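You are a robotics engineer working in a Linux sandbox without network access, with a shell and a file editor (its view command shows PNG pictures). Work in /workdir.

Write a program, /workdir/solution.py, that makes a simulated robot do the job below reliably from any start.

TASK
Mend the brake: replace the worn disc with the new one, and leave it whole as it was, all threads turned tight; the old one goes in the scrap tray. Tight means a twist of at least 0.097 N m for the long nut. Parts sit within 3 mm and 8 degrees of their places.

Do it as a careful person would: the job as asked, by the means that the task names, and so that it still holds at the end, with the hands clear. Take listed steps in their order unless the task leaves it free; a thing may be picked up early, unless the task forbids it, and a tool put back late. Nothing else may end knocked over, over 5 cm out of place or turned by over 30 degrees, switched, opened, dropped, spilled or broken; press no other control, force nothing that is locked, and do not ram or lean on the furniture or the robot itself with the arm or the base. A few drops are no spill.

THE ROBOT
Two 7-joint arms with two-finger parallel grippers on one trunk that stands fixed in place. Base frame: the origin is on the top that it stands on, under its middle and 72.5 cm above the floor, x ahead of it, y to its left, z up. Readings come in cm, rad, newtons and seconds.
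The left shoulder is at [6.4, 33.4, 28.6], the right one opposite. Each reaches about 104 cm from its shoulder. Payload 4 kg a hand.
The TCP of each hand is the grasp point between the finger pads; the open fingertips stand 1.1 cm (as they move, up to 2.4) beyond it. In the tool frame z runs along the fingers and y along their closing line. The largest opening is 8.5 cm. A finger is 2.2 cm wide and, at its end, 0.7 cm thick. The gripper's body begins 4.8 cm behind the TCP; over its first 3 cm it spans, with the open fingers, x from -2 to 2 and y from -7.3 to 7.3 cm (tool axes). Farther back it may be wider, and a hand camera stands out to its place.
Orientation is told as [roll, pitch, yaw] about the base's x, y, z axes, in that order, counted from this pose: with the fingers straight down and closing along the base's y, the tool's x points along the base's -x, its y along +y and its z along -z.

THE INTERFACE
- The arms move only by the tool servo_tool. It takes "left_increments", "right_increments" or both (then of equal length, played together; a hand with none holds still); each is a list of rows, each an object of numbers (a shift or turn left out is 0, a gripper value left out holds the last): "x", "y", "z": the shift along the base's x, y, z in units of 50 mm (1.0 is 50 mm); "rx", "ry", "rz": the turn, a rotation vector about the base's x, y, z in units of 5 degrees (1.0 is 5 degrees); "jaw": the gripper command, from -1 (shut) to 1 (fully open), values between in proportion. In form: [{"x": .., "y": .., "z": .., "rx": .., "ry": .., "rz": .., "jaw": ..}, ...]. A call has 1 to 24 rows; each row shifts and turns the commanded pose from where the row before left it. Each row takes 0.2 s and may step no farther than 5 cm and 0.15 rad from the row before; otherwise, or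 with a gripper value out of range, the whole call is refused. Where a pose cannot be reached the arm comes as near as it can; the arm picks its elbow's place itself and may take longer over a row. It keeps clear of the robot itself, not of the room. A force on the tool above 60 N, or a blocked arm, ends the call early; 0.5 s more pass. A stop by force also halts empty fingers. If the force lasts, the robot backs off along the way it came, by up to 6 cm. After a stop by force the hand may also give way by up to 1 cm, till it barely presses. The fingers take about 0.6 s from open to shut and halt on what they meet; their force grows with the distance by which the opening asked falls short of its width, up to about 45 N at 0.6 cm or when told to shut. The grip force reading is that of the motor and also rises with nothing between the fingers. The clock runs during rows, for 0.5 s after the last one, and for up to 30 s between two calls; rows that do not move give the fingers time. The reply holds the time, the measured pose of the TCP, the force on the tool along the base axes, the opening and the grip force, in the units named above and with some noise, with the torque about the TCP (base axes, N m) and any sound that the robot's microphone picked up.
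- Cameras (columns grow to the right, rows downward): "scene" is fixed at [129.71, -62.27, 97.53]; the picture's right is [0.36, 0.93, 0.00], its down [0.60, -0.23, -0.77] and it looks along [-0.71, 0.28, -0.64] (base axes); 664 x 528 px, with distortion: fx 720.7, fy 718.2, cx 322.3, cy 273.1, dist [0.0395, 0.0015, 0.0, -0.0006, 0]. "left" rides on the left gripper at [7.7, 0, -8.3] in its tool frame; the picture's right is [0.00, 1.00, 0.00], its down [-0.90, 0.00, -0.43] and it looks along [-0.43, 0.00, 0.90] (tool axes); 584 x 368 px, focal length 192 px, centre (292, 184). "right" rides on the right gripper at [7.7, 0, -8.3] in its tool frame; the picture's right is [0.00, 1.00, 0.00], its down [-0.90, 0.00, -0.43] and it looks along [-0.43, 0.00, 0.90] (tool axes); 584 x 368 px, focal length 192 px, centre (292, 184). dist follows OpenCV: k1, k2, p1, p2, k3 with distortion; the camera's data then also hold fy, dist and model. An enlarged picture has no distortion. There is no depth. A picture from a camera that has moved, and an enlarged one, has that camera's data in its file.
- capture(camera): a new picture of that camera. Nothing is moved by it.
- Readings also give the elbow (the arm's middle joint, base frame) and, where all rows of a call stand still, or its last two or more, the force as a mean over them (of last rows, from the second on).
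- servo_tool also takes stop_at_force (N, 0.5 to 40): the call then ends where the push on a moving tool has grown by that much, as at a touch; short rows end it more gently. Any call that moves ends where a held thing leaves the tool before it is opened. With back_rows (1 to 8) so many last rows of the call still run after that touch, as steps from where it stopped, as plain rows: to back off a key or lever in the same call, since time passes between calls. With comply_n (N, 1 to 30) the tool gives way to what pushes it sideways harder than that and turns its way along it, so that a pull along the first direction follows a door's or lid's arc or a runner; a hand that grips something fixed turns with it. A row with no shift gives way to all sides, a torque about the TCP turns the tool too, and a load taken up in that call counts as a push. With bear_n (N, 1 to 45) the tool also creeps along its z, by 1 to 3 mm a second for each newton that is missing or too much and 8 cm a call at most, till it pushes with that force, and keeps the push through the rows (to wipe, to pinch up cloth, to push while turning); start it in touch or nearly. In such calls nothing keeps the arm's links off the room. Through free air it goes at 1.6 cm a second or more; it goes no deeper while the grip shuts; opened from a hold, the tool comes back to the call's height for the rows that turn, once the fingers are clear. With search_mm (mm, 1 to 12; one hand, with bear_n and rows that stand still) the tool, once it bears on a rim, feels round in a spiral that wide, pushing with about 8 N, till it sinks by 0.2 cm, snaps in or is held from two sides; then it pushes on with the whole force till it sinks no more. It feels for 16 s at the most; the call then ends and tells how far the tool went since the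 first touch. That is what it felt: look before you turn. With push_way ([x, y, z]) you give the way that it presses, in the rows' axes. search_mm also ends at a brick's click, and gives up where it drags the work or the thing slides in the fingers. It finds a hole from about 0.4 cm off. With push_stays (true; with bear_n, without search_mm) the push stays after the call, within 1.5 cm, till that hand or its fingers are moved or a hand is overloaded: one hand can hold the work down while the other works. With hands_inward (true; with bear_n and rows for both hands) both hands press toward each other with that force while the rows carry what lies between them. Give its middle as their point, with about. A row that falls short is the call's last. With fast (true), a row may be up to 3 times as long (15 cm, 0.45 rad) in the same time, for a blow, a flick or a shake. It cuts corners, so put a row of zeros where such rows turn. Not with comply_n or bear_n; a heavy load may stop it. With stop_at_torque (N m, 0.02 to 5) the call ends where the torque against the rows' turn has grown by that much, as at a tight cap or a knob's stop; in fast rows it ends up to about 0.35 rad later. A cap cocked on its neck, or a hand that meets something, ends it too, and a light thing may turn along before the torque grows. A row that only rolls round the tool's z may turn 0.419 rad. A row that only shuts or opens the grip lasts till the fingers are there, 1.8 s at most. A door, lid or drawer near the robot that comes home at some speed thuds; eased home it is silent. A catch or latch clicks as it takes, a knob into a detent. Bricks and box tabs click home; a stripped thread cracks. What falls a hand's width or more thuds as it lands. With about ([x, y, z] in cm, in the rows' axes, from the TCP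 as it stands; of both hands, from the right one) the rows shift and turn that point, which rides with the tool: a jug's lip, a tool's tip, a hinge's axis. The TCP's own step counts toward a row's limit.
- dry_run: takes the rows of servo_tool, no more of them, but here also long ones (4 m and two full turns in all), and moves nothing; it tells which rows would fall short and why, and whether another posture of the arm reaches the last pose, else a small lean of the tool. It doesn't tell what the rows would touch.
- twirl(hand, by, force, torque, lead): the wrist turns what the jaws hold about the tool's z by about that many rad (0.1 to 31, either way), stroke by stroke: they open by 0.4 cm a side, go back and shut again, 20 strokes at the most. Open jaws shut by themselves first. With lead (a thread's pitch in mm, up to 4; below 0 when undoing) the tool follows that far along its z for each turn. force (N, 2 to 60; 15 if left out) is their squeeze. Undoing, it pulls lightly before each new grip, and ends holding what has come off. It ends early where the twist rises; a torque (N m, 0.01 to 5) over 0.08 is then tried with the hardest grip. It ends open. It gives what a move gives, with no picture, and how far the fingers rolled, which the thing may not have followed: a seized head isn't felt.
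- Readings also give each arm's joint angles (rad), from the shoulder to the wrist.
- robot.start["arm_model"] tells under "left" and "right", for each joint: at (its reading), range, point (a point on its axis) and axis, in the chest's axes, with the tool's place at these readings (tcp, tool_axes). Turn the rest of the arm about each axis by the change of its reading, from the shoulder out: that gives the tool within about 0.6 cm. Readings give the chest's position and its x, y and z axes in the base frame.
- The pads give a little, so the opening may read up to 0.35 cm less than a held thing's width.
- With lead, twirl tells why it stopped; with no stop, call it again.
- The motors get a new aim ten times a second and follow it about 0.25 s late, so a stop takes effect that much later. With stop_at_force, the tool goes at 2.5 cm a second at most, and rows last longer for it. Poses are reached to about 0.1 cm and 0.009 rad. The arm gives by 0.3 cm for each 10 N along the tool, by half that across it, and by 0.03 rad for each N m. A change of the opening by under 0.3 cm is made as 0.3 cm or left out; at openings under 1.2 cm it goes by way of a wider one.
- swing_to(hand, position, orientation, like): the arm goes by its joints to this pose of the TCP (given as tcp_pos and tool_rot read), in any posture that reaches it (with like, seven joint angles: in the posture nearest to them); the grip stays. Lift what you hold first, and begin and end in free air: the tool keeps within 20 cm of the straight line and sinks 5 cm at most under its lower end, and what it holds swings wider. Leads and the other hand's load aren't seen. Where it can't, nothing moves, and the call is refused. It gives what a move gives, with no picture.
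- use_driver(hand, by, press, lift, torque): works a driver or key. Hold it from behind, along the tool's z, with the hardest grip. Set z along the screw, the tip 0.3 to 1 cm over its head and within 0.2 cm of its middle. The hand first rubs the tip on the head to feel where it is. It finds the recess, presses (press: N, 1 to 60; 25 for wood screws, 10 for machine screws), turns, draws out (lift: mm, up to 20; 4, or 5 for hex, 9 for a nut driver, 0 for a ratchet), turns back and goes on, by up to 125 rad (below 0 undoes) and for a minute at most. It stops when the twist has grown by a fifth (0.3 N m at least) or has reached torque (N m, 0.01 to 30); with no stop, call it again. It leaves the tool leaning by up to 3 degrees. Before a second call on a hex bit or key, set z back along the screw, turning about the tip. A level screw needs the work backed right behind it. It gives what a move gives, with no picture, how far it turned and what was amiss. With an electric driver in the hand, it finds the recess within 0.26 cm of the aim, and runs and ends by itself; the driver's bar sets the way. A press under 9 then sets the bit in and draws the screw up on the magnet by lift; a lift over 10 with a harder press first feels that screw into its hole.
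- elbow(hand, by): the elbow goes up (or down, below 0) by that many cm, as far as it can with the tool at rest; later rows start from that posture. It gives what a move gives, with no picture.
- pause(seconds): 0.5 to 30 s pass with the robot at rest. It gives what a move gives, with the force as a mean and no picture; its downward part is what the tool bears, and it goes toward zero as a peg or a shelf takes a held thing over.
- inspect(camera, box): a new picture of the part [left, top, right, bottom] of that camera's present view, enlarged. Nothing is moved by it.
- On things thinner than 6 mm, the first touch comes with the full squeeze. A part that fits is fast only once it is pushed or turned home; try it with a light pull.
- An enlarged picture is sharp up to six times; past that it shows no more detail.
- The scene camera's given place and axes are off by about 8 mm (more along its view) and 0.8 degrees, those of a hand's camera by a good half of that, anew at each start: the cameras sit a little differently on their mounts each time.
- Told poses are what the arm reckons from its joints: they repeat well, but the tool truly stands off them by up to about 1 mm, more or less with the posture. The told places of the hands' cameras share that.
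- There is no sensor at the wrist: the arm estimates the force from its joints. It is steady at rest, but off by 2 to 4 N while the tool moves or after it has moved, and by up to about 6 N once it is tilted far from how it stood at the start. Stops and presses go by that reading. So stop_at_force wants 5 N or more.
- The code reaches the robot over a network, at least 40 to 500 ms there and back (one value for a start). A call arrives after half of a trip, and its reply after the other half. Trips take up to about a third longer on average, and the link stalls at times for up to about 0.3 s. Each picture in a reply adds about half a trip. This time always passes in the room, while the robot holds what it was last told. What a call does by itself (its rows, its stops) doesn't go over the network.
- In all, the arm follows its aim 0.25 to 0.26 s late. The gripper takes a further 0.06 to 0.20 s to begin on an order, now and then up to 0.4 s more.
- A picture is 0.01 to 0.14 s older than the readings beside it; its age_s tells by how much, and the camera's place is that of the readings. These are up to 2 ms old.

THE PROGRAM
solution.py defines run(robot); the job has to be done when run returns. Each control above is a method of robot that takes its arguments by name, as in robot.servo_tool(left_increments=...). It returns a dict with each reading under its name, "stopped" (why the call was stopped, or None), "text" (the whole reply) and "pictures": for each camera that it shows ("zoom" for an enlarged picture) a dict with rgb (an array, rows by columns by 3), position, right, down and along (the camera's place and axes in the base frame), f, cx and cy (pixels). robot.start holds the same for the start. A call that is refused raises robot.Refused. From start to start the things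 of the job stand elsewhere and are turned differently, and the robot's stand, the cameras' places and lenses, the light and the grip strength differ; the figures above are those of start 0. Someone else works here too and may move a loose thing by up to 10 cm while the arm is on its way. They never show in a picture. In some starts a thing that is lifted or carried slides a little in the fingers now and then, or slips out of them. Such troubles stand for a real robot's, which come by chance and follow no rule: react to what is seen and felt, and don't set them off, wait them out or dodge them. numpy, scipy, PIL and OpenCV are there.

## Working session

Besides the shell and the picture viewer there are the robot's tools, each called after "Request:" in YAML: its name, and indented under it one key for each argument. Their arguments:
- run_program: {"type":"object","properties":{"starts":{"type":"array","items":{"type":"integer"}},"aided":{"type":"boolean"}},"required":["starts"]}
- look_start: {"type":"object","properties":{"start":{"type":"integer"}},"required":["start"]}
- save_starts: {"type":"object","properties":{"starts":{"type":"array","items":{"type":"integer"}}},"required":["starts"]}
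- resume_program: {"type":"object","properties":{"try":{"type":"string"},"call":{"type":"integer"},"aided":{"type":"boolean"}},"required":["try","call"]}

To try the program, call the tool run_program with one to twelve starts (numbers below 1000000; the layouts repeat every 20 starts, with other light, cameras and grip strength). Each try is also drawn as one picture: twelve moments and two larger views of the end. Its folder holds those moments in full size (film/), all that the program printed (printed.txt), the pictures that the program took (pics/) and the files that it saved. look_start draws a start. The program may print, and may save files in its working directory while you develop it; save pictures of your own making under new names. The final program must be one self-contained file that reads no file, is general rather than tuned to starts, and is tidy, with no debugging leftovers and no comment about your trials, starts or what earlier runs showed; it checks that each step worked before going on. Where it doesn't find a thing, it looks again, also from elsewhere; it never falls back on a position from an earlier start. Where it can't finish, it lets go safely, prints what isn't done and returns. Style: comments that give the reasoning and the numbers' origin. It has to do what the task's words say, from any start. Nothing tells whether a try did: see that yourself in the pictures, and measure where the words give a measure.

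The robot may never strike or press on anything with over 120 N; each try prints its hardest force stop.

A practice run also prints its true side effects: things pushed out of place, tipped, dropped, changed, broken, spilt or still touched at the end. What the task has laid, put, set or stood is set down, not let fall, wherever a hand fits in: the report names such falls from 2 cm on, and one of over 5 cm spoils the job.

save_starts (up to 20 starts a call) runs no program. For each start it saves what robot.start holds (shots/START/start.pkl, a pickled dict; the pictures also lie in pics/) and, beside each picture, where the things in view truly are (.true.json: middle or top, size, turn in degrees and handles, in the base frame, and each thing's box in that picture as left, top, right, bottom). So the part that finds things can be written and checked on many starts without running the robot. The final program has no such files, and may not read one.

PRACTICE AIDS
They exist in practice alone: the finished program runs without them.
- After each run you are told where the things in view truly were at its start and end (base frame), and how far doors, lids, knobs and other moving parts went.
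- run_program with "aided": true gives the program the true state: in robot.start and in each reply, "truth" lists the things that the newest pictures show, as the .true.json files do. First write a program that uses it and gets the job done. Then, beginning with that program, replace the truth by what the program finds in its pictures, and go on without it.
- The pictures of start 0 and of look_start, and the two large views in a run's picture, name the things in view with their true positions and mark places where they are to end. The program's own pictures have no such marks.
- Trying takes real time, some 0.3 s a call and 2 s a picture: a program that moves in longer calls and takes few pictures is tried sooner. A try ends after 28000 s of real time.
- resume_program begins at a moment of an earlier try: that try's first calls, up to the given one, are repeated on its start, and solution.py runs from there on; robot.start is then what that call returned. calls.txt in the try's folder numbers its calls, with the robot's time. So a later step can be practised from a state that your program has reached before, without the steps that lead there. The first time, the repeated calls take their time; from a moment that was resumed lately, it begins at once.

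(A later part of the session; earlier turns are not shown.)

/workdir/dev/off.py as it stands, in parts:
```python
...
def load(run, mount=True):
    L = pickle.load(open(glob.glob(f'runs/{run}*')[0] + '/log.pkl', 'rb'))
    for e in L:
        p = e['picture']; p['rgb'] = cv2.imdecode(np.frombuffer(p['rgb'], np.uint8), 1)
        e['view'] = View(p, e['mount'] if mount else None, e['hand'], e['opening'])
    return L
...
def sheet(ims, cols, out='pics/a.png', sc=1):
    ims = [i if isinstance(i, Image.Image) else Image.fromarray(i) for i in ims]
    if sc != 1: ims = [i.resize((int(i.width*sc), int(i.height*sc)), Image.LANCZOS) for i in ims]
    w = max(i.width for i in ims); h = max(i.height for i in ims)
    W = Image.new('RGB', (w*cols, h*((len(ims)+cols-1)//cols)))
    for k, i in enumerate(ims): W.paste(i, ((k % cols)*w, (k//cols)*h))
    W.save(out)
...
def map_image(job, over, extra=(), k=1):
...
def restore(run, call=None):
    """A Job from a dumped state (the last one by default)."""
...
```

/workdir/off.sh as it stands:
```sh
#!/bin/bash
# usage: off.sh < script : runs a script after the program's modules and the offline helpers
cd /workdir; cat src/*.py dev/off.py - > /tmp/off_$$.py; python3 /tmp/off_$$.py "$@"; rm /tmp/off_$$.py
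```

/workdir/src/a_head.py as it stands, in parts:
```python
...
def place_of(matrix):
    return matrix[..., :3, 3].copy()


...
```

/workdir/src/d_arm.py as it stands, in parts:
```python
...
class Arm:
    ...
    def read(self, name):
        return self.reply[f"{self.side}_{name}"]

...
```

```bash
cd /workdir && for s in 80 81 82 83 85 87 89 91 92 94 95 97; do echo "=== $s"; grep -E "^CHAOS|TROUBLE in (shift|hunt|put_on|take_off|scrap|recover)" runs/024_start$s/log.txt | cut -c1-170 | uniq -c | head -24; tail -2 runs/024_start$s/printed.txt | cut -c1-200; done
```

```text
=== 80
      1 CHAOS long nut 1 [36.18,-13.34,16.68]@[-170.6,0.1,-0.4]
      1  TROUBLE in take_off the long nut 1 slipped out of the fingers
      1 CHAOS long nut 2 [34.81,-24.51,16.09]@[-150.8,0.0,-0.0]
      1  TROUBLE in take_off the long nut 2 slipped out of the fingers
      1  TROUBLE in shift the long nut 2 is not where it was
      1  TROUBLE in recover the long nut 2 is not where it was
      1  TROUBLE in shift the long nut 2 is not where it was
      1  TROUBLE in recover the long nut 2 is not where it was
      1  TROUBLE in shift the long nut 2 is not where it was
      1  TROUBLE in recover the long nut 2 is not where it was
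      1  TROUBLE in shift the long nut 2 is not where it was
      1  TROUBLE in recover the long nut 2 is not where it was
      1 CHAOS long nut 1 [49.47,-9.4,5.11]@[2.1,1.1,78.7]
      1  TROUBLE in shift the long nut 1 slipped out of the fingers
      1  TROUBLE in put_on the long nut 1 slipped out of the fingers
      1  TROUBLE in shift the long nut 2 is not where it was
      1  TROUBLE in put_on the long nut 2 is not where it was
      1  TROUBLE in hunt the hand can't get there: None
      1  TROUBLE in recover the hand can't get there: None
      1  TROUBLE in shift the long nut 2 is not where it was
      1  TROUBLE in recover the long nut 2 is not where it was
      1  TROUBLE in shift the long nut 2 slipped out of the fingers
      1  TROUBLE in recover the long nut 2 slipped out of the fingers
      1  TROUBLE in shift the long nut 2 is not where it was
Trying again: the hand can't get there: out of reach.
Stopped: the hand can't get there: out of reach. Not done: fit the long nut 2; fit the long nut 3; fit the hood
=== 81
      1 CHAOS long nut 1 [62.37,-13.91,13.29]@[127.3,-5.1,0.1]
      1  TROUBLE in take_off the long nut 1 slipped out of the fingers
      1  TROUBLE in shift the long nut 1 lies where the hand can't take it
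      1  TROUBLE in recover the long nut 1 lies where the hand can't take it
      1  TROUBLE in shift the long nut 1 lies where the hand can't take it
      1  TROUBLE in recover the long nut 1 lies where the hand can't take it
      1  TROUBLE in shift the long nut 1 lies where the hand can't take it
      1  TROUBLE in recover the long nut 1 lies where the hand can't take it
      1  TROUBLE in shift the long nut 1 lies where the hand can't take it
      1  TROUBLE in recover the long nut 1 lies where the hand can't take it
      1  TROUBLE in shift the long nut 1 lies where the hand can't take it
      1  TROUBLE in recover the long nut 1 lies where the hand can't take it
      1 CHAOS long nut 1 [68.21,-21.52,9.96]@[-102.5,0.1,0.0]
      1  TROUBLE in shift the long nut 1 slipped out of the fingers
      1  TROUBLE in recover the long nut 1 slipped out of the fingers
      1 CHAOS long nut 1 [72.86,-27.73,4.99]@[-60.0,-0.2,90.0]
      1  TROUBLE in shift the long nut 1 slipped out of the fingers
      1  TROUBLE in put_on the long nut 1 slipped out of the fingers
Trying again: the long nut 1 slipped out of the fingers.
Trying again: the long nut 1 slipped out of the fingers.
=== 82
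      1 CHAOS long nut 1 [45.8,-12.64,16.67]@[-139.1,0.4,-0.3]
      1  TROUBLE in take_off the long nut 1 slipped out of the fingers
      1 CHAOS long nut 3 [54.84,-24.98,9.79]@[69.2,0.2,0.0]
      1  TROUBLE in take_off the long nut 3 slipped out of the fingers
      1 CHAOS long nut 3 [53.76,-22.78,12.03]@[23.2,-0.8,0.0]
      1  TROUBLE in put_on the long nut 3 slipped out of the fingers
      1  TROUBLE in shift the right hand is held up
      1  TROUBLE in put_on the right hand is held up
      1  TROUBLE in shift the long nut 3 is not where it was
      1  TROUBLE in put_on the long nut 3 is not where it was
      1  TROUBLE in put_on the long nut 3 has slid too far in the fingers
Trying again: the long nut 3 is not where it was.
Trying again: the long nut 3 has slid too far in the fingers.
=== 83
      1 CHAOS long nut 2 [39.4,-20.68,16.84]@[-124.8,-0.5,0.1]
      1  TROUBLE in take_off the long nut 2 slipped out of the fingers
      1 CHAOS long nut 3 [31.74,-13.01,5.5]@[44.2,0.0,0.0]
      1  TROUBLE in take_off the long nut 3 slipped out of the fingers
      1  TROUBLE in shift the long nut 2 slipped out of the fingers
      1  TROUBLE in put_on the long nut 2 slipped out of the fingers
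      1 CHAOS long nut 2 [38.95,-30.09,4.6]@[166.7,-0.1,17.1]
      1  TROUBLE in shift the long nut 2 slipped out of the fingers
      1  TROUBLE in put_on the long nut 2 slipped out of the fingers
      1  TROUBLE in shift the hand can't get there: out of reach
      1  TROUBLE in put_on the hand can't get there: out of reach
Trying again: the long nut 2 slipped out of the fingers.
Trying again: the hand can't get there: out of reach.
=== 85
      1 CHAOS long nut 1 [54.41,-7.74,11.28]@[128.2,0.2,-0.1]
      1  TROUBLE in take_off the long nut 1 slipped out of the fingers
      1 CHAOS long nut 1 [56.85,-2.41,4.64]@[-119.2,0.4,24.1]
      1  TROUBLE in shift the long nut 1 slipped out of the fingers
      1  TROUBLE in put_on the long nut 1 slipped out of the fingers
      1 CHAOS long nut 2 [56.93,-6.35,11.09]@[-33.7,-0.0,-0.1]
      1  TROUBLE in put_on the long nut 2 slipped out of the fingers
      1  TROUBLE in put_on the hood slipped out of the fingers
Trying again: the long nut 2 slipped out of the fingers.
Trying again: the hood slipped out of the fingers.
=== 87
      1 CHAOS long nut 3 [56.25,-19.12,11.13]@[98.9,0.0,-0.1]
      1  TROUBLE in take_off the long nut 3 slipped out of the fingers
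      1  TROUBLE in hunt the hand can't get there: out of reach
      1  TROUBLE in recover the hand can't get there: out of reach
      1  TROUBLE in hunt the hand can't get there: out of reach
      1  TROUBLE in recover the hand can't get there: out of reach
      1  TROUBLE in hunt the hand can't get there: out of reach
      1  TROUBLE in recover the hand can't get there: out of reach
      1  TROUBLE in hunt the hand can't get there: out of reach
      1  TROUBLE in recover the hand can't get there: out of reach
      1  TROUBLE in hunt the hand can't get there: out of reach
      1  TROUBLE in recover the hand can't get there: out of reach
      1  TROUBLE in hunt the hand can't get there: out of reach
      1  TROUBLE in recover the hand can't get there: out of reach
      1  TROUBLE in hunt the hand can't get there: out of reach
      1  TROUBLE in recover the hand can't get there: out of reach
      1  TROUBLE in hunt the hand can't get there: out of reach
      1  TROUBLE in recover the hand can't get there: out of reach
      1  TROUBLE in hunt the hand can't get there: out of reach
      1  TROUBLE in recover the hand can't get there: out of reach
      1  TROUBLE in hunt the hand can't get there: out of reach
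      1  TROUBLE in recover the hand can't get there: out of reach
      1  TROUBLE in hunt the hand can't get there: out of reach
      1  TROUBLE in recover the hand can't get there: out of reach
Trying again: the hand can't get there: out of reach.
Stopped: the hand can't get there: out of reach. Not done: take off the long nut 3; take off the magnet; put the worn disc in the scrap tray; fit the new disc; fit the magnet; fit the long nut 1; fit 
=== 89
      1 CHAOS long nut 1 [53.95,-5.58,6.48]@[82.7,0.1,-0.0]
      1  TROUBLE in take_off the long nut 1 slipped out of the fingers
      1 CHAOS long nut 3 [66.3,-21.06,11.34]@[108.3,0.1,-0.0]
      1  TROUBLE in take_off the long nut 3 slipped out of the fingers
      1 CHAOS long nut 1 [56.64,-10.04,17.14]@[-29.4,0.1,-0.1]
      1  TROUBLE in put_on the long nut 1 slipped out of the fingers
      1  TROUBLE in shift the long nut 1 slipped out of the fingers
      1  TROUBLE in put_on the long nut 1 slipped out of the fingers
      1  TROUBLE in shift the right hand stopped 0.3 cm short: out of reach
      1  TROUBLE in put_on the right hand stopped 0.3 cm short: out of reach
      1  TROUBLE in shift the long nut 3 is not where it was
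      1  TROUBLE in put_on the long nut 3 is not where it was
Trying again: the right hand stopped 0.3 cm short: out of reach.
Trying again: the long nut 3 is not where it was.
=== 91
      1 CHAOS long nut 2 [15.02,-20.6,18.39]@[80.2,0.0,-0.1]
      1  TROUBLE in take_off the long nut 2 slipped out of the fingers
      1  TROUBLE in shift the long nut 2 lies where the hand can't take it
      1  TROUBLE in put_on the long nut 2 lies where the hand can't take it
      1  TROUBLE in shift the long nut 2 lies where the hand can't take it
      1  TROUBLE in put_on the long nut 2 lies where the hand can't take it
      1  TROUBLE in shift the long nut 2 slipped out of the fingers
      1  TROUBLE in recover the long nut 2 slipped out of the fingers
      1  TROUBLE in shift the long nut 2 lies where the hand can't take it
      1  TROUBLE in put_on the long nut 2 lies where the hand can't take it
      1  TROUBLE in shift the long nut 2 lies where the hand can't take it
      1  TROUBLE in put_on the long nut 2 lies where the hand can't take it
      1  TROUBLE in shift the long nut 2 lies where the hand can't take it
      1  TROUBLE in put_on the long nut 2 lies where the hand can't take it
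      1  TROUBLE in shift the long nut 2 lies where the hand can't take it
      1  TROUBLE in put_on the long nut 2 lies where the hand can't take it
      1  TROUBLE in shift the long nut 2 lies where the hand can't take it
      1  TROUBLE in put_on the long nut 2 lies where the hand can't take it
      1  TROUBLE in shift the long nut 2 lies where the hand can't take it
      1  TROUBLE in put_on the long nut 2 lies where the hand can't take it
      1  TROUBLE in shift the long nut 2 lies where the hand can't take it
      1  TROUBLE in put_on the long nut 2 lies where the hand can't take it
      1  TROUBLE in shift the long nut 2 lies where the hand can't take it
      1  TROUBLE in put_on the long nut 2 lies where the hand can't take it
Trying again: the long nut 2 lies where the hand can't take it.
Stopped: the long nut 2 lies where the hand can't take it. Not done: fit the long nut 2; fit the long nut 3; fit the hood
=== 92
      1 CHAOS long nut 1 [55.77,-13.47,11.08]@[91.2,0.4,-0.2]
      1  TROUBLE in take_off the long nut 1 slipped out of the fingers
      1 CHAOS long nut 3 [52.28,-18.91,16.64]@[-165.1,1.0,-0.6]
      1  TROUBLE in take_off the long nut 3 slipped out of the fingers
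      1 CHAOS long nut 1 [52.51,-10.74,12.51]@[-43.0,0.1,-0.0]
      1  TROUBLE in put_on the long nut 1 slipped out of the fingers
      1  TROUBLE in put_on the long nut 2 has slid too far in the fingers
      1  TROUBLE in shift the long nut 3 is not where it was
      1  TROUBLE in put_on the long nut 3 is not where it was
      1  TROUBLE in shift the long nut 3 lies where the hand can't take it
      1  TROUBLE in put_on the long nut 3 lies where the hand can't take it
      1  TROUBLE in shift the long nut 3 lies where the hand can't take it
      1  TROUBLE in recover the long nut 3 lies where the hand can't take it
      1  TROUBLE in shift the long nut 3 lies where the hand can't take it
      1  TROUBLE in recover the long nut 3 lies where the hand can't take it
      1  TROUBLE in shift the long nut 3 lies where the hand can't take it
      1  TROUBLE in recover the long nut 3 lies where the hand can't take it
      1  TROUBLE in shift the long nut 3 lies where the hand can't take it
      1  TROUBLE in recover the long nut 3 lies where the hand can't take it
      1  TROUBLE in shift the long nut 3 lies where the hand can't take it
      1  TROUBLE in recover the long nut 3 lies where the hand can't take it
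      1  TROUBLE in shift the long nut 3 lies where the hand can't take it
      1  TROUBLE in recover the long nut 3 lies where the hand can't take it
      1  TROUBLE in shift the long nut 3 lies where the hand can't take it
Trying again: the long nut 3 lies where the hand can't take it.
Stopped: the long nut 3 lies where the hand can't take it. Not done: fit the long nut 3; fit the hood
=== 94
      1  TROUBLE in take_off the hood slipped out of the fingers
      1 CHAOS long nut 1 [45.61,-27.01,13.19]@[70.6,0.2,0.1]
      1  TROUBLE in take_off the long nut 1 slipped out of the fingers
      1 CHAOS long nut 2 [34.54,-28.24,7.99]@[32.4,-0.0,0.1]
      1  TROUBLE in take_off the long nut 2 slipped out of the fingers
      1 CHAOS long nut 3 [47.82,-26.97,12.65]@[79.1,0.2,-0.3]
      1  TROUBLE in take_off the long nut 3 slipped out of the fingers
      1  TROUBLE in shift the long nut 3 is not where it was
      1  TROUBLE in put_on the long nut 3 is not where it was
      1  TROUBLE in shift the long nut 3 lies where the hand can't take it
      1  TROUBLE in put_on the long nut 3 lies where the hand can't take it
      1  TROUBLE in shift the long nut 3 lies where the hand can't take it
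      1  TROUBLE in put_on the long nut 3 lies where the hand can't take it
      1  TROUBLE in shift the long nut 3 is not where it was
      1  TROUBLE in recover the long nut 3 is not where it was
      1  TROUBLE in shift the long nut 3 is not where it was
      1  TROUBLE in put_on the long nut 3 is not where it was
      1  TROUBLE in shift the long nut 3 lies where the hand can't take it
      1  TROUBLE in put_on the long nut 3 lies where the hand can't take it
      1  TROUBLE in shift the long nut 3 is not where it was
      1  TROUBLE in put_on the long nut 3 is not where it was
      1  TROUBLE in shift the long nut 3 lies where the hand can't take it
      1  TROUBLE in put_on the long nut 3 lies where the hand can't take it
      1  TROUBLE in shift the long nut 3 lies where the hand can't take it
Trying again: the right hand is held up.
Stopped: the long nut 3 is not where it was. Not done: fit the long nut 3; fit the hood
=== 95
      1 CHAOS long nut 1 [22.17,-11.94,16.93]@[-142.5,0.2,0.4]
      1  TROUBLE in take_off the long nut 1 slipped out of the fingers
      1 CHAOS long nut 2 [15.46,-21.49,15.99]@[52.8,0.0,-0.3]
      1  TROUBLE in take_off the long nut 2 slipped out of the fingers
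      1 CHAOS long nut 1 [31.31,-21.33,4.81]@[45.5,-0.1,46.4]
      1  TROUBLE in shift the long nut 1 slipped out of the fingers
      1  TROUBLE in put_on the long nut 1 slipped out of the fingers
      1  TROUBLE in shift the long nut 2 lies where the hand can't take it
      1  TROUBLE in put_on the long nut 2 lies where the hand can't take it
      1  TROUBLE in shift the long nut 2 lies where the hand can't take it
      1  TROUBLE in put_on the long nut 2 lies where the hand can't take it
      1  TROUBLE in shift the long nut 2 lies where the hand can't take it
      1  TROUBLE in put_on the long nut 2 lies where the hand can't take it
      1  TROUBLE in shift the long nut 2 lies where the hand can't take it
      1  TROUBLE in put_on the long nut 2 lies where the hand can't take it
      1  TROUBLE in shift the long nut 2 lies where the hand can't take it
      1  TROUBLE in put_on the long nut 2 lies where the hand can't take it
      1  TROUBLE in shift the long nut 2 lies where the hand can't take it
      1  TROUBLE in put_on the long nut 2 lies where the hand can't take it
      1  TROUBLE in shift the long nut 2 lies where the hand can't take it
      1  TROUBLE in put_on the long nut 2 lies where the hand can't take it
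      1  TROUBLE in shift the long nut 2 lies where the hand can't take it
      1  TROUBLE in put_on the long nut 2 lies where the hand can't take it
      1  TROUBLE in shift the long nut 2 lies where the hand can't take it
Trying again: the long nut 2 lies where the hand can't take it.
Stopped: the long nut 2 lies where the hand can't take it. Not done: fit the long nut 2; fit the long nut 3; fit the hood
=== 97
      1 CHAOS long nut 1 [30.77,11.33,4.88]@[-56.6,0.0,0.0]
      1  TROUBLE in take_off the long nut 1 slipped out of the fingers
      1 CHAOS long nut 3 [25.73,-4.68,8.6]@[-19.1,-0.2,-0.2]
      1  TROUBLE in take_off the long nut 3 slipped out of the fingers
      1 CHAOS long nut 1 [28.34,13.24,5.98]@[12.3,0.1,-0.2]
      2  TROUBLE in put_on the long nut 1 slipped out of the fingers
      1  TROUBLE in put_on the long nut 3 does not turn tight
Trying again: the long nut 1 slipped out of the fingers.
Trying again: the long nut 3 does not turn tight.
```

```bash
cd /workdir && ./off.sh <<'E'
ims=[]
for s,name in ((81,'long nut 1'),(91,'long nut 2'),(92,'long nut 3'),(95,'long nut 2'),(80,'long nut 2'),(94,'long nut 3')):
    d=f'runs/024_start{s}'
    L=load(f'024_start{s}')
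    files=sorted(int(f.split('_')[-1][:-4]) for f in glob.glob(d+'/state_*.pkl'))
    job=restore(f'024_start{s}', files[1] if s==81 else None)
    over=[e['view'] for e in L if e['point'] is None][:2]
    nut=[t for t in job.things if t.name==name][0]
    p=nut.lost_at if nut.pose is None else place_of(nut.pose)
    print(s, files, p, job.bench.motor, job.arm.side, job.arm.shoulder)
    ims.append(map_image(job,over,[(p*[1,1,0],1.0)]))
sheet(ims,3)
E
```

```text
81 [45, 73, 95, 122, 140, 163, 179, 239, 263, 297, 305, 367, 386] [ 61.507 -13.657   1.676] [ 54.991 -18.226   0.   ] right [  6.   -33.    28.58]
91 [61, 104, 125, 156, 174, 178, 202, 212, 216, 220, 224, 228, 232, 236, 240, 244] [ 12.798 -32.104   0.63 ] [ 13.03  -14.911   0.   ] left [ 6.   33.01 28.56]
92 [42, 97, 128, 150, 181, 189, 243, 281, 311, 322, 346, 357, 369, 382, 396, 407, 418, 431, 442] [ 58.738 -21.642   0.821] [ 44.915 -18.102   0.   ] right [  6.02 -32.98  28.58]
95 [42, 58, 108, 128, 160, 168, 227, 231, 235, 239, 243, 247, 251, 255, 259, 263, 267, 271] [  9.809 -27.318   0.63 ] [ 18.243 -14.845   0.   ] left [ 5.99 33.02 28.6 ]
80 [45, 62, 105, 158, 198, 243, 298, 319, 353, 376, 420, 508, 553, 566, 601, 610, 620, 679, 687, 696, 705, 714] [ 34.528 -12.685  11.588] [ 34.774 -18.242   0.   ] right [  6.   -33.01  28.57]
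94 [26, 44, 60, 78, 127, 148, 181, 240, 253, 257, 273, 300, 317, 349, 367, 400, 422, 442, 485] [62.622  6.034  0.63 ] [ 44.886 -18.017   0.   ] right [  6.   -33.    28.56]
```

View /workdir/pics/a.png

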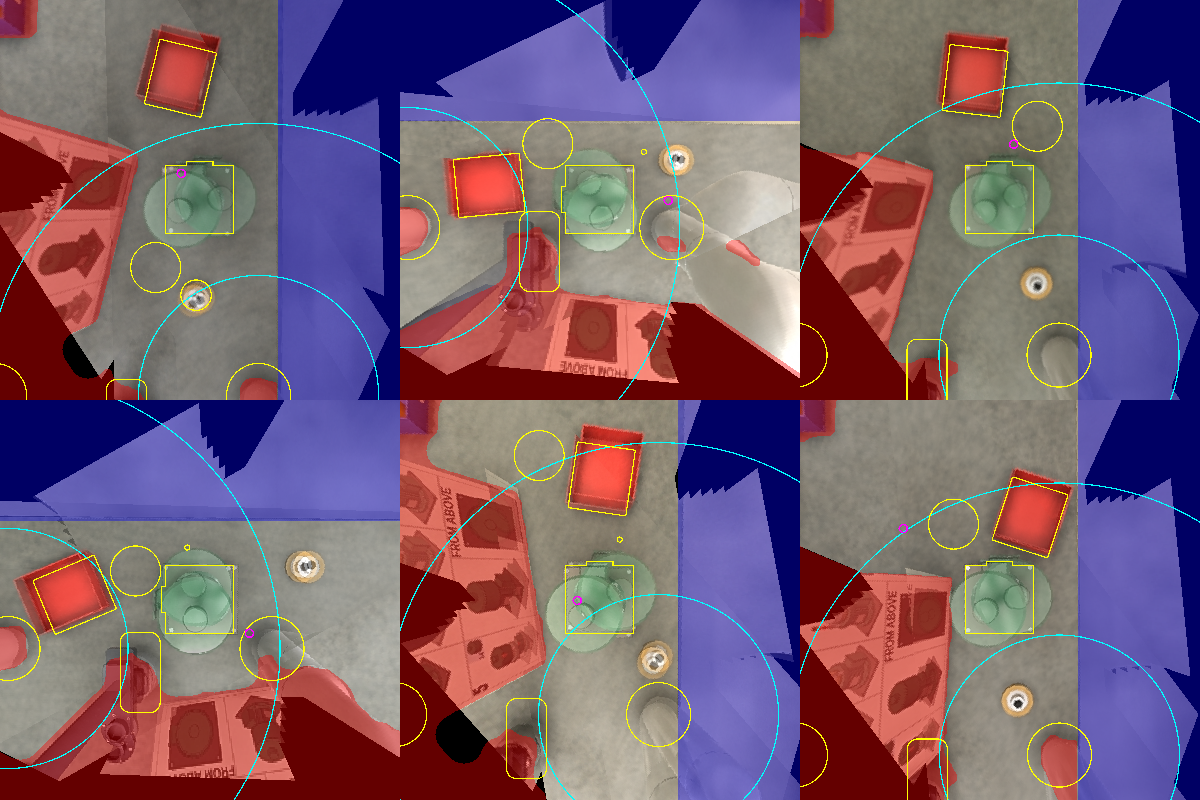

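```bash
cd /workdir && ls runs | sed 's/_.*//' | uniq -c | tr '\n' ' '; echo; for d in runs/01[5-9]_* runs/02*; do if [ -f $d/log.txt ]; then python3 - $d <<'E'
import sys,re
d=sys.argv[1]; L=open(d+'/log.txt').read().split('\n')
last=-99; out=[]
for i,l in enumerate(L):
    if l.startswith('CHAOS'): last=i
    if re.match(r'  #\d+',l) and 'left the tool' in l and i-last>3: out.append(l[:150])
for o in out: print(d[5:],o)
E
else grep -H "slipped" $d/printed.txt | cut -c6-150; fi; done
```

```text
      1 002       1 003       1 004       1 005       1 006       1 007       1 008       1 009       1 010       1 011       8 012      10 013      10 014       4 015      12 016       1 017       1 018       1 019      12 020      12 021      12 022       1 023      12 024 
016_start1   #102 771s travel<set_down<park n20  p[48.42,-12.28,22.78] r[0.007,0.003,-2.753] F[-0.1,-0.7,1.1] o0.0 q[0.4,0.5,-0.1,1.5,0.0,1.2,-0.1] stopped in ro
016_start12   #163 884s travel<put_on n16  p[64.59,-25.71,13.56] r[0.004,0.002,-2.871] F[-0.6,1.2,1.0] o0.0 q[0.0,0.8,-0.2,1.2,0.1,1.1,0.1] stopped in row 4 (righ
016_start6   #80 704s travel<set_down<park n24  p[46.04,-25.11,11.56] r[-0.003,0.005,-1.67] F[0.0,0.8,1.1] o0.0 q[-0.4,0.6,-0.8,1.9,0.6,0.9,0.7] stopped in row 2
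016_start7   #244 1546s travel<put_on n24  p[63.1,-10.29,18.73] r[-0.002,0.0,-2.621] F[1.0,0.8,-0.3] o0.0 q[0.5,0.8,0.2,1.0,-0.2,1.3,0.3] stopped in row 4 (right
020_start28   #65 505s lower<set_down<park n18 {'stop_at_force': 6.0} p[59.98,-17.05,4.41] r[0.002,0.005,-3.136] F[0.4,-2.4,2.6] o0.0 q[0.1,0.9,-0.4,1.4,0.4,0.9,-
021_start41   #64 504s travel<_chaos_travel<bring n10  p[69.65,-15.35,8.66] r[-0.004,-0.004,-3.053] F[0.0,-0.2,0.3] o0.0 q[0.2,1.1,-0.3,0.8,0.3,1.3,-0.3] stopped 
021_start44   #213 1184s travel<_chaos_travel<bring n14  p[59.03,-24.51,17.94] r[0.003,0.623,-2.22] F[0.5,-0.6,1.1] o0.0 q[-0.6,0.6,-0.7,1.8,-0.3,0.5,1.2] stopped
021_start47   #23 51s rise<lift<take_off n13  p[35.2,-18.12,23.17] r[0.0,0.003,-2.616] F[-0.2,0.1,-0.2] o1.15 q[0.6,0.1,0.2,2.0,-0.0,1.0,0.1] stopped in row 9 (ri
021_start50   #220 1128s travel<_chaos_travel<bring n24  p[41.38,-9.43,16.31] r[-0.002,-0.691,-2.613] F[0.4,-0.3,-1.1] o0.0 q[0.5,0.9,-0.1,1.1,0.0,1.8,-0.1] stopp
021_start52   #132 891s travel<_chaos_travel<bring n18  p[25.63,-26.85,10.95] r[0.004,-0.35,3.035] F[1.9,0.0,-0.4] o0.0 q[-0.3,0.5,-0.6,2.2,0.2,0.8,-0.5] stopped 
021_start57   #125 784s rise<lift<take n12  p[17.89,5.11,18.07] r[0.0,0.0,-2.047] F[0.5,-0.2,0.3] o0.0 q[0.8,0.4,-0.6,1.8,0.3,1.0,-0.5] stopped in row 10 (right h
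022_start63/printed.txt:Trying again: the long nut 2 slipped out of the fingers.
022_start69/printed.txt:Trying again: the long nut 2 slipped out of the fingers.
022_start69/printed.txt:Trying again: the long nut 2 slipped out of the fingers.
022_start69/printed.txt:Trying again: the long nut 2 slipped out of the fingers.
022_start70/printed.txt:Trying again: the long nut 3 slipped out of the fingers.
024_start80   #566 2832s rise<lift<shift n7  p[34.78,-13.41,19.13] r[-0.173,0.14,-2.688] F[0.6,-0.3,-0.4] o0.0 q[1.0,0.2,0.7,2.2,-0.4,0.8,0.4] stopped in row 7 (r
024_start83   #263 1282s travel<_chaos_travel<bring n24  p[38.34,-31.99,7.69] r[0.021,0.274,-2.597] F[1.9,1.0,0.4] o0.0 q[-0.4,0.4,-0.4,2.4,0.2,0.1,0.5] stopped i
024_start85   #286 1580s travel<_chaos_travel<bring n18  p[38.02,-14.19,22.41] r[-0.001,0.003,-2.622] F[0.2,0.0,3.0] o1.17 q[0.4,0.2,-0.2,1.9,0.1,1.0,-0.1] stoppe
024_start89   #189 923s travel<_chaos_travel<withdraw n21  p[65.28,-1.12,6.18] r[0.0,-0.297,2.109] F[0.1,-0.4,-0.1] o0.0 q[0.4,1.2,0.0,0.7,-0.3,1.3,-1.3] stopped 
024_start91   #202 1211s rise<lift<shift n7  p[15.42,-10.76,19.31] r[-0.01,-0.021,1.173] F[0.6,-1.0,0.2] o0.0 q[1.0,0.5,-0.5,1.7,0.3,1.1,0.3] stopped in row 7 (le
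024_start94   #26 66s lower<set_down<park n17 {'stop_at_force': 6.0} p[62.8,-5.88,11.0] r[0.01,0.0,-2.62] F[1.1,-1.7,4.6] o0.0 q[0.4,0.9,-0.1,1.0,0.1,1.2,0.0] sto
024_start97   #208 941s travel<_chaos_travel<bring n13  p[24.2,13.95,16.81] r[-0.003,0.007,-2.02] F[-2.3,-1.5,-0.7] o0.0 q[0.7,0.7,-0.8,1.5,0.6,1.2,-0.6] stopped 
```

```bash
cd /workdir && grep -n "" runs/024_start80/log.txt | awk -F: '$1>0' | grep -E "hunt\(|identify.*True|CHAOS|TROUBLE in (shift|hunt)|robot|other arm" | cut -c1-260 | tail -60; cat runs/024_start80/printed.txt | tail -5 | cut -c1-400; ls runs/024_start80
```

```text
90: hunt(long nut 1) -> None [36.57,-5.57,0.63]@[140.9,0.0,90.0]
109:CHAOS long nut 2 [34.81,-24.51,16.09]@[-150.8,0.0,-0.0]
229: identify(long nut 2) -> True [ 18.3 -29.7   1. ] [32.55,-19.11,14.18]@[-34.3,-0.7,37.4] mounted False
230: hunt(long nut 2) -> None [32.55,-19.11,14.18]@[-34.3,-0.7,37.4]
236: TROUBLE in shift the long nut 2 is not where it was
369: identify(long nut 2) -> True [ 21.4 -34.1   1. ] [20.85,-32.67,0.41]@[-22.2,5.5,40.3] mounted False
370: hunt(long nut 2) -> None [20.85,-32.67,0.41]@[-22.2,5.5,40.3]
379: identify(new disc) -> True [ 21.  -31.5   1. ] [20.36,-31.52,0.04]@[26.1,0.6,-0.0] mounted False
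380: hunt(new disc) -> None [20.36,-31.52,0.04]@[26.1,0.6,-0.0]
386: TROUBLE in shift the long nut 2 is not where it was
499: identify(long nut 2) -> True [ 18.3 -29.7   1. ] [32.5,-19.28,14.03]@[-32.8,-1.6,37.5] mounted False
500: hunt(long nut 2) -> None [32.5,-19.28,14.03]@[-32.8,-1.6,37.5]
506: TROUBLE in shift the long nut 2 is not where it was
627: identify(long nut 2) -> True [ 21.4 -34.1   1. ] [31.88,-20.07,13.24]@[-26.8,-6.8,37.2] mounted False
628: hunt(long nut 2) -> None [31.88,-20.07,13.24]@[-26.8,-6.8,37.2]
634: TROUBLE in shift the long nut 2 is not where it was
695: identify(long nut 2) -> True [ 47.1 -30.9   1. ] [48.34,-31.1,0.63]@[-52.3,0.0,90.0] mounted False
696: hunt(long nut 2) -> None [48.34,-31.1,0.63]@[-52.3,0.0,90.0]
895:CHAOS long nut 1 [49.47,-9.4,5.11]@[2.1,1.1,78.7]
899: TROUBLE in shift the long nut 1 slipped out of the fingers
909: identify(long nut 1) -> True [ 50.8 -14.2   1. ] [50.01,-13.5,0.63]@[15.3,0.0,90.0] mounted False
910: hunt(long nut 1) -> None [50.01,-13.5,0.63]@[15.3,0.0,90.0]
915: identify(long nut 3) -> True [ 49.8 -23.2   1. ] [49.75,-23.31,0.0]@[0.4,0.0,0.0] mounted False
916: hunt(long nut 3) -> None [49.75,-23.31,0.0]@[0.4,0.0,0.0]
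983: TROUBLE in shift the long nut 2 is not where it was
1207:  #507 2592s travel<_chaos_travel<take_bearings n22  p[36.29,17.28,38.57] r[0.182,0.071,-2.768] F[-0.9,-5.7,-2.0] o8.47 q[1.2,0.9,0.8,0.3,-0.4,2.1,-0.5] stopped in row 20 (right hand): the arm was blocked (hand on the other arm); the commanded pose is now
1211: TROUBLE in hunt the hand can't get there: None
1299: identify(long nut 2) -> True [26.9 -7.   1. ] [33.9,-12.32,11.01]@[55.3,-3.2,32.2] mounted False
1300: hunt(long nut 2) -> None [33.9,-12.32,11.01]@[55.3,-3.2,32.2]
1318: TROUBLE in shift the long nut 2 is not where it was
1344: identify(long nut 2) -> True [ 35.4 -18.2   1. ] [35.75,-12.27,13.61]@[-80.0,17.9,23.9] mounted False
1345: hunt(long nut 2) -> None [35.75,-12.27,13.61]@[-80.0,17.9,23.9]
1355: TROUBLE in shift the long nut 2 slipped out of the fingers
1455: identify(long nut 2) -> True [ 37.1 -20.4   1. ] [34.33,-12.32,10.73]@[90.4,-25.8,17.9] mounted False
1456: hunt(long nut 2) -> None [34.33,-12.32,10.73]@[90.4,-25.8,17.9]
1470: TROUBLE in shift the long nut 2 is not where it was
1495:  #609 3070s travel<_chaos_travel<take_bearings n21  p[24.58,18.61,37.59] r[0.003,-0.003,-1.944] F[1.5,-0.7,0.5] o8.53 q[1.5,0.6,0.6,0.8,-0.3,1.8,0.2]  ['right hand out of reach, approached as far as the arm can: row 19 (row 19: the arm would meet the oth
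1496:  #610 3071s travel<_chaos_travel<take_bearings n3  p[24.57,18.59,37.79] r[0.002,-0.001,-1.946] F[1.1,0.1,0.0] o8.53 q[1.5,0.6,0.6,0.8,-0.3,1.8,0.2]  ['right hand out of reach, approached as far as the arm can: row 2 (row 2: the arm would meet the other a
1499: TROUBLE in hunt the hand can't get there: out of reach
1534:  #619 3144s travel<_chaos_travel<take_bearings n21  p[24.57,18.71,37.64] r[0.004,-0.004,-1.941] F[1.7,-0.2,-0.3] o8.53 q[1.5,0.6,0.6,0.8,-0.3,1.8,0.2]  ['right hand out of reach, approached as far as the arm can: row 19 (row 19: the arm would meet the ot
1535:  #620 3145s travel<_chaos_travel<take_bearings n3  p[24.58,18.69,37.85] r[0.002,0.0,-1.942] F[1.0,-1.5,0.0] o8.53 q[1.5,0.6,0.6,0.8,-0.3,1.8,0.2]  ['right hand out of reach, approached as far as the arm can: row 2 (row 2: the arm would meet the other arm
1538: TROUBLE in hunt the hand can't get there: out of reach
1722:  #678 3500s travel<_chaos_travel<take_bearings n22  p[37.53,17.36,38.25] r[0.148,0.089,-2.946] F[0.6,-3.4,-2.7] o8.53 q[1.2,0.9,0.5,0.2,-0.3,2.1,-0.7] stopped in row 21 (right hand): the arm was blocked (hand on the other arm); the commanded pose is now 
1723:  #679 3501s travel<_chaos_travel<take_bearings n7  p[34.21,18.06,38.03] r[0.038,0.012,-3.114] F[-5.4,-2.4,-5.0] o8.53 q[1.2,0.8,0.5,0.5,-0.3,2.0,-0.9] stopped in row 3 (right hand): the arm was blocked (hand on the other arm); the commanded pose is now t
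1724: TROUBLE in take_bearings the hand can't get there: stopped in row 3 (right hand): the arm was blocked (hand on the other arm); the commanded pose is now the measured one
1725: TROUBLE in identify the hand can't get there: stopped in row 3 (right hand): the arm was blocked (hand on the other arm); the commanded pose is now the measured one
1726: TROUBLE in hunt the hand can't get there: stopped in row 3 (right hand): the arm was blocked (hand on the other arm); the commanded pose is now the measured one
1727: TROUBLE in recover the hand can't get there: stopped in row 3 (right hand): the arm was blocked (hand on the other arm); the commanded pose is now the measured one
1745:  #686 3535s travel<_chaos_travel<take_bearings n21  p[24.62,18.54,37.66] r[-0.007,-0.005,-1.946] F[2.1,-2.2,0.6] o8.53 q[1.3,0.6,0.3,0.8,-0.2,1.8,0.1]  ['right hand out of reach, approached as far as the arm can: row 19 (row 19: the arm would meet the ot
1746:  #687 3536s travel<_chaos_travel<take_bearings n3  p[24.64,18.5,37.89] r[-0.007,-0.003,-1.946] F[2.9,-1.0,-0.5] o8.53 q[1.3,0.6,0.3,0.8,-0.2,1.8,0.1]  ['right hand out of reach, approached as far as the arm can: row 2 (row 2: the arm would meet the other
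1749: TROUBLE in hunt the hand can't get there: out of reach
1774:  #695 3584s travel<_chaos_travel<take_bearings n21  p[24.61,18.49,37.64] r[0.007,-0.002,-1.948] F[2.7,-0.7,0.0] o8.53 q[1.4,0.6,0.3,0.8,-0.2,1.8,0.1]  ['right hand out of reach, approached as far as the arm can: row 19 (row 19: the arm would meet the oth
1775:  #696 3585s travel<_chaos_travel<take_bearings n3  p[24.63,18.47,37.85] r[0.005,0.0,-1.948] F[2.1,-0.2,0.9] o8.53 q[1.4,0.6,0.3,0.8,-0.2,1.8,0.1]  ['right hand out of reach, approached as far as the arm can: row 2 (row 2: the arm would meet the other arm
1778: TROUBLE in hunt the hand can't get there: out of reach
1803:  #704 3633s travel<_chaos_travel<take_bearings n21  p[24.7,18.67,37.76] r[-0.004,0.0,-1.944] F[2.6,-1.0,-0.7] o8.53 q[1.4,0.6,0.3,0.8,-0.2,1.8,0.1]  ['right hand out of reach, approached as far as the arm can: row 19 (row 19: the arm would meet the other
1804:  #705 3634s travel<_chaos_travel<take_bearings n3  p[24.71,18.65,37.85] r[-0.005,0.0,-1.944] F[1.5,-1.5,-1.0] o8.53 q[1.4,0.6,0.3,0.8,-0.2,1.8,0.1]  ['right hand out of reach, approached as far as the arm can: row 2 (row 2: the arm would meet the other a
1807: TROUBLE in hunt the hand can't get there: out of reach
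1836:  #713 3694s travel<_chaos_travel<take_bearings n21  p[24.57,18.53,37.67] r[0.007,-0.002,-1.943] F[1.8,-1.9,0.9] o8.53 q[1.4,0.6,0.3,0.8,-0.2,1.8,0.1]  ['right hand out of reach, approached as far as the arm can: row 19 (row 19: the arm would meet the oth
1837:  #714 3695s travel<_chaos_travel<take_bearings n3  p[24.59,18.55,37.64] r[0.007,-0.002,-1.943] F[1.5,-1.7,0.9] o8.53 q[1.4,0.6,0.3,0.8,-0.2,1.8,0.1]  ['right hand out of reach, approached as far as the arm can: row 2 (row 2: the arm would meet the other 
1840: TROUBLE in hunt the hand can't get there: out of reach
Trying again: the hand can't get there: stopped in row 3 (right hand): the arm was blocked (hand on the other arm); the commanded pose is now the measured one.
Trying again: the hand can't get there: out of reach.
Trying again: the hand can't get there: out of reach.
Trying again: the hand can't get there: out of reach.
Stopped: the hand can't get there: out of reach. Not done: fit the long nut 2; fit the long nut 3; fit the hood
calls.txt
film
film.png
log.pkl
log.txt
pics
printed.txt
solution.py
state_105.pkl
state_158.pkl
state_198.pkl
state_243.pkl
state_298.pkl
state_319.pkl
state_353.pkl
state_376.pkl
state_420.pkl
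state_45.pkl
state_508.pkl
state_553.pkl
state_566.pkl
state_601.pkl
state_610.pkl
state_62.pkl
state_620.pkl
state_679.pkl
state_687.pkl
state_696.pkl
state_705.pkl
state_714.pkl
```

```bash
cd /workdir && sed -n 935,1010p runs/024_start80/log.txt | cut -c1-250
```

```text
   look 177 check_grasp [('nut', (49.7, -13.1, 5.3), 119.0, 180)]
 check_grasp long nut 1 0.91/0.91 fit [-0.15,-0.04,-3.18]@[89.1,0.1,36.1] was [-0.08,0.0,-3.25]@[90.0,-0.1,35.0] 
  #395 1966s go<set_down<park n1  p[51.32,-12.26,6.65] r[-0.007,-0.609,-2.611] F[1.9,-0.9,-0.5] o1.48 q[0.5,1.2,0.1,0.8,-0.0,1.8,0.1]  
  #396 1969s lower<set_down<park n15 {'stop_at_force': 6.0} p[51.3,-12.25,2.79] r[-0.007,-0.611,-2.611] F[1.6,-1.6,-0.4] o1.48 q[0.5,1.2,0.1,0.8,-0.0,1.7,0.1] stopped in row 14 (right hand): the force on the tool changed by as much as was asked; the 
  #397 1971s lower<set_down<park n5 {'stop_at_force': 6.0} p[51.33,-12.24,2.79] r[-0.007,-0.611,-2.611] F[0.6,-2.5,-0.5] o1.48 q[0.5,1.2,0.1,0.8,-0.0,1.7,0.1] stopped in row 4 (right hand): the force on the tool changed by as much as was asked; the c
  #398 1972s jaw<let_go<set_down n1  p[51.31,-12.23,2.8] r[-0.003,-0.615,-2.62] F[0.7,-1.4,-0.2] o2.55 q[0.5,1.2,0.1,0.8,-0.0,1.7,0.1]  
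  #399 1973s go<let_go<set_down n6  p[53.79,-10.88,6.84] r[-0.003,-0.615,-2.62] F[0.7,-1.9,-1.1] o2.55 q[0.5,1.3,0.1,0.6,-0.0,1.9,0.1]  
 set_down() -> True 
   look 178 look 
     locate ([49.65,-13.19,0.0]@[-68.5,0.0,0.0],0.84)
 park() -> True 
 shift(long nut 1) -> None 
 best_hold(long nut 1) -> ([49.65,-13.19,0.0]@[-68.5,0.0,0.0],.,[0.0,0.0,3.25]@[-60.0,0.0,0.0]) 
  #401 1977s travel<_chaos_travel<pick n9  p[49.64,-13.19,8.22] r[0.007,0.004,-2.248] F[2.8,-0.5,1.1] o2.55 q[0.4,0.7,-0.1,1.7,0.1,0.8,0.4]  
   look 179 look 
     locate ([49.74,-13.12,0.0]@[-60.8,0.0,0.0],0.90)
  #403 1979s go<pick<take n1  p[49.77,-13.12,6.27] r[0.0,0.002,-2.108] F[1.9,-0.2,-0.8] o2.29 q[0.4,0.7,-0.1,1.7,0.1,0.7,0.5]  
  #404 1981s lower<pick<take n8 {'stop_at_force': 6.0} p[49.73,-13.18,3.19] r[0.0,0.002,-2.108] F[2.1,-1.4,-0.5] o2.29 q[0.4,0.8,-0.1,1.7,0.1,0.7,0.5]  
  #405 1982s jaw<pick<take n1  p[49.73,-13.18,3.19] r[0.0,0.002,-2.108] F[2.1,-1.3,-0.5] o1.28 q[0.4,0.8,-0.1,1.7,0.1,0.7,0.5]  
 pick(long nut 1) -> True 
  #406 1984s rise<lift<take n5  p[49.79,-13.16,4.69] r[0.0,0.002,-2.108] F[0.9,-0.5,-0.5] o1.28 q[0.4,0.7,-0.1,1.7,0.1,0.7,0.5]  
   look 180 check_grasp [('nut', (49.8, -13.1, 2.5), 119.0, 180)]
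 check_grasp long nut 1 0.81/0.81 fit [-0.05,-0.03,-3.13]@[59.5,0.1,-0.7] was [-0.05,0.0,-3.19]@[60.0,-0.1,-0.1] 
 best_goal() -> [35.0,-13.09,13.35]@[-61.9,0.0,0.0] 
  #408 1988s travel<_chaos_travel<bring n14  p[35.01,-13.16,20.9] r[0.003,0.006,-2.128] F[2.8,-1.4,-1.3] o1.28 q[0.5,0.2,-0.2,2.0,0.0,1.0,0.4]  
   look 181 check_grasp [('nut', (35.0, -13.1, 18.7), 118.0, 180)]
 check_grasp long nut 1 0.69/0.89 fit [0.16,0.02,-3.46]@[59.5,-1.5,0.8] was [-0.05,0.0,-3.19]@[60.0,-0.1,-0.1] CHANGED [-0.05,-0.0,-3.42]@[60.0,-0.1,-0.1]
 best_goal() -> [35.0,-13.09,13.35]@[-61.9,0.0,0.0] 
  #410 1990s go<seat<put_on n1  p[34.96,-13.12,18.96] r[0.003,0.006,-2.128] F[1.6,-0.7,-1.0] o1.28 q[0.5,0.3,-0.2,2.0,0.1,0.9,0.4]  
  #411 1992s lower<seat<put_on n9 {'stop_at_force': 6.0} p[34.97,-13.08,17.32] r[0.002,0.007,-2.127] F[1.7,-0.9,-0.8] o1.28 q[0.5,0.3,-0.2,2.0,0.1,0.8,0.4] stopped in row 9 (right hand): the force on the tool changed by as much as was asked; the comm
  #412 1994s lower<seat<put_on n2 {'stop_at_force': 6.0} p[34.98,-13.08,17.32] r[0.002,0.005,-2.127] F[1.6,-0.4,-0.8] o1.28 q[0.5,0.3,-0.2,2.0,0.1,0.8,0.4] stopped in row 2 (right hand): the force on the tool changed by as much as was asked; the comm
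  #413 2059s twirl<tighten<put_on n0 {'by': 31,'lead': 1.25,'torque': 0.2} p[34.94,-12.94,16.87] r[0.0,-0.005,-0.386] F[2.2,1.1,0.3] o2.12 q[1.6,0.9,1.7,2.1,-0.9,1.4,-3.1]  ['fingers rolled: 17.104', 'strokes: 6']
  #414 2131s twirl<tighten<put_on n0 {'by': 31,'lead': 1.25,'torque': 0.2} p[34.96,-12.96,16.47] r[-0.005,0.007,-0.382] F[2.1,-1.7,-1.2] o2.0 q[1.6,0.9,1.7,2.0,-0.9,1.4,-3.1]  ['fingers rolled: 15.708', 'strokes: 6']
  #415 2169s twirl<tighten<put_on n0 {'by': 31,'lead': 1.25,'torque': 0.2} p[35.0,-12.93,16.36] r[0.004,-0.002,1.573] F[1.1,-0.7,-0.1] o2.0 q[1.4,0.4,1.1,2.1,-0.5,0.9,-1.6] the twist at the wrist rose to the torque asked for ['fingers rolled: 5.166',
  #416 2170s jaw<let_go<put_on n1  p[35.0,-12.93,16.36] r[0.004,-0.002,1.573] F[1.1,-0.7,-0.1] o2.41 q[1.4,0.4,1.1,2.1,-0.5,0.9,-1.6]  
  #417 2172s go<let_go<put_on n6  p[35.06,-12.89,21.44] r[0.004,-0.004,1.573] F[1.5,-0.1,-1.4] o2.41 q[1.5,0.4,1.2,2.0,-0.4,1.1,-1.7]  
   look 182 look [('nut', (35.0, -13.0, 14.3), 89.0, 180)]
     locate ([34.93,-13.04,13.35]@[-31.8,0.0,0.0],0.78)
 put_on(long nut 1) -> None 
STEP 10 fit the long nut 2
 take_off(long nut 2) -> None 
 best_hold(long nut 2) -> None 
 pick(long nut 2) -> False 
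 best_hold(long nut 2) -> ([46.75,-32.32,0.63]@[127.7,0.0,90.0],.,[-0.0,1.84,2.77]@[-90.0,-40.0,-0.0]) 
  #419 2176s travel<_chaos_travel<pick n16  p[51.94,-28.34,5.6] r[0.004,0.876,0.655] F[2.9,-1.7,-1.9] o2.41 q[0.6,1.4,1.0,0.8,-0.5,1.9,-2.3]  
   look 183 look 
     locate ([45.65,-32.38,0.63]@[123.5,0.0,90.0],0.05)
 TROUBLE in pick the long nut 2 is not where it was
 TROUBLE in shift the long nut 2 is not where it was
 TROUBLE in put_on the long nut 2 is not where it was
STATE recover 420
  #421 2182s travel<_chaos_travel<withdraw n24  p[35.78,-18.53,37.52] r[-0.003,0.054,-2.84] F[2.8,0.3,-0.7] o2.41 q[1.6,-0.1,1.1,1.7,0.1,1.4,-0.2]  
  #422 2183s travel<_chaos_travel<withdraw n2  p[34.74,-18.3,38.08] r[0.0,0.0,-2.668] F[2.6,-1.5,-1.4] o2.41 q[1.6,-0.0,1.2,1.6,0.0,1.5,0.0]  
  #423 2187s swing<withdraw<recover n0  p[34.81,-18.26,37.99] r[0.0,-0.002,-2.67] F[1.8,-1.3,0.3] o2.41 q[1.9,-0.0,1.4,1.6,0.0,1.5,0.0]  
 withdraw() -> None 
  #424 2190s travel<_chaos_travel<hunt n13  p[47.49,-31.66,27.95] r[0.002,0.002,-3.11] F[1.9,-0.8,-0.2] o8.47 q[0.9,0.5,1.3,1.6,-0.5,1.4,0.5]  
   look 184 look 
   look 185 look 
     locate_resting ([29.63,-15.43,0.0]@[8.6,0.0,0.0],0.00)
     locate_resting ([37.07,-20.62,8.3]@[4.3,0.0,0.0],0.00)
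     locate_resting ([38.52,-19.95,10.5]@[-3.6,0.0,0.0],0.34)
     locate_resting ([38.82,-23.57,14.43]@[154.1,0.0,90.0],0.56)
     locate_askew ([30.75,-15.49,0.13]@[109.5,0.9,11.4],0.00)
     locate_askew ([37.74,-21.66,8.63]@[-137.0,-4.6,30.6],0.33)
     locate_askew ([38.22,-20.94,10.97]@[-138.6,1.7,51.1],0.59)
     locate_askew ([40.82,-21.44,13.8]@[79.8,-3.3,8.1],0.41)
  #427 2218s travel<_chaos_travel<take_bearings n9  p[37.64,-20.33,27.96] r[0.0,0.005,-2.765] F[2.4,-0.9,-0.1] o8.47 q[1.5,0.3,1.4,1.9,-0.3,1.2,0.3]  
   look 186 look 
     locate ([40.07,-19.9,10.97]@[-141.1,1.7,51.1],0.31)
  #429 2221s travel<_chaos_travel<take_bearings n12  p[37.65,-20.39,27.95] r[0.002,0.003,-1.461] F[-0.1,-0.4,-0.1] o8.47 q[1.3,0.2,1.0,1.9,-0.1,1.2,1.5]  
   look 187 look 
     locate ([39.77,-21.36,10.97]@[-139.6,1.7,51.1],0.28)
  #431 2227s travel<_chaos_travel<take_bearings n22  p[37.7,-20.33,28.0] r[-0.002,0.0,2.225] F[1.4,-0.2,-1.2] o8.47 q[1.5,0.5,1.7,1.9,-0.5,1.4,-0.6]  
   look 188 look 
     locate ([38.8,-22.4,10.97]@[-136.3,1.7,51.1],0.39)
  #433 2230s travel<_chaos_travel<take_bearings n15  p[47.49,-31.71,27.98] r[0.0,-0.004,-3.108] F[2.1,-0.1,0.4] o8.47 q[0.8,0.4,1.2,1.6,-0.4,1.3,0.4]  
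```

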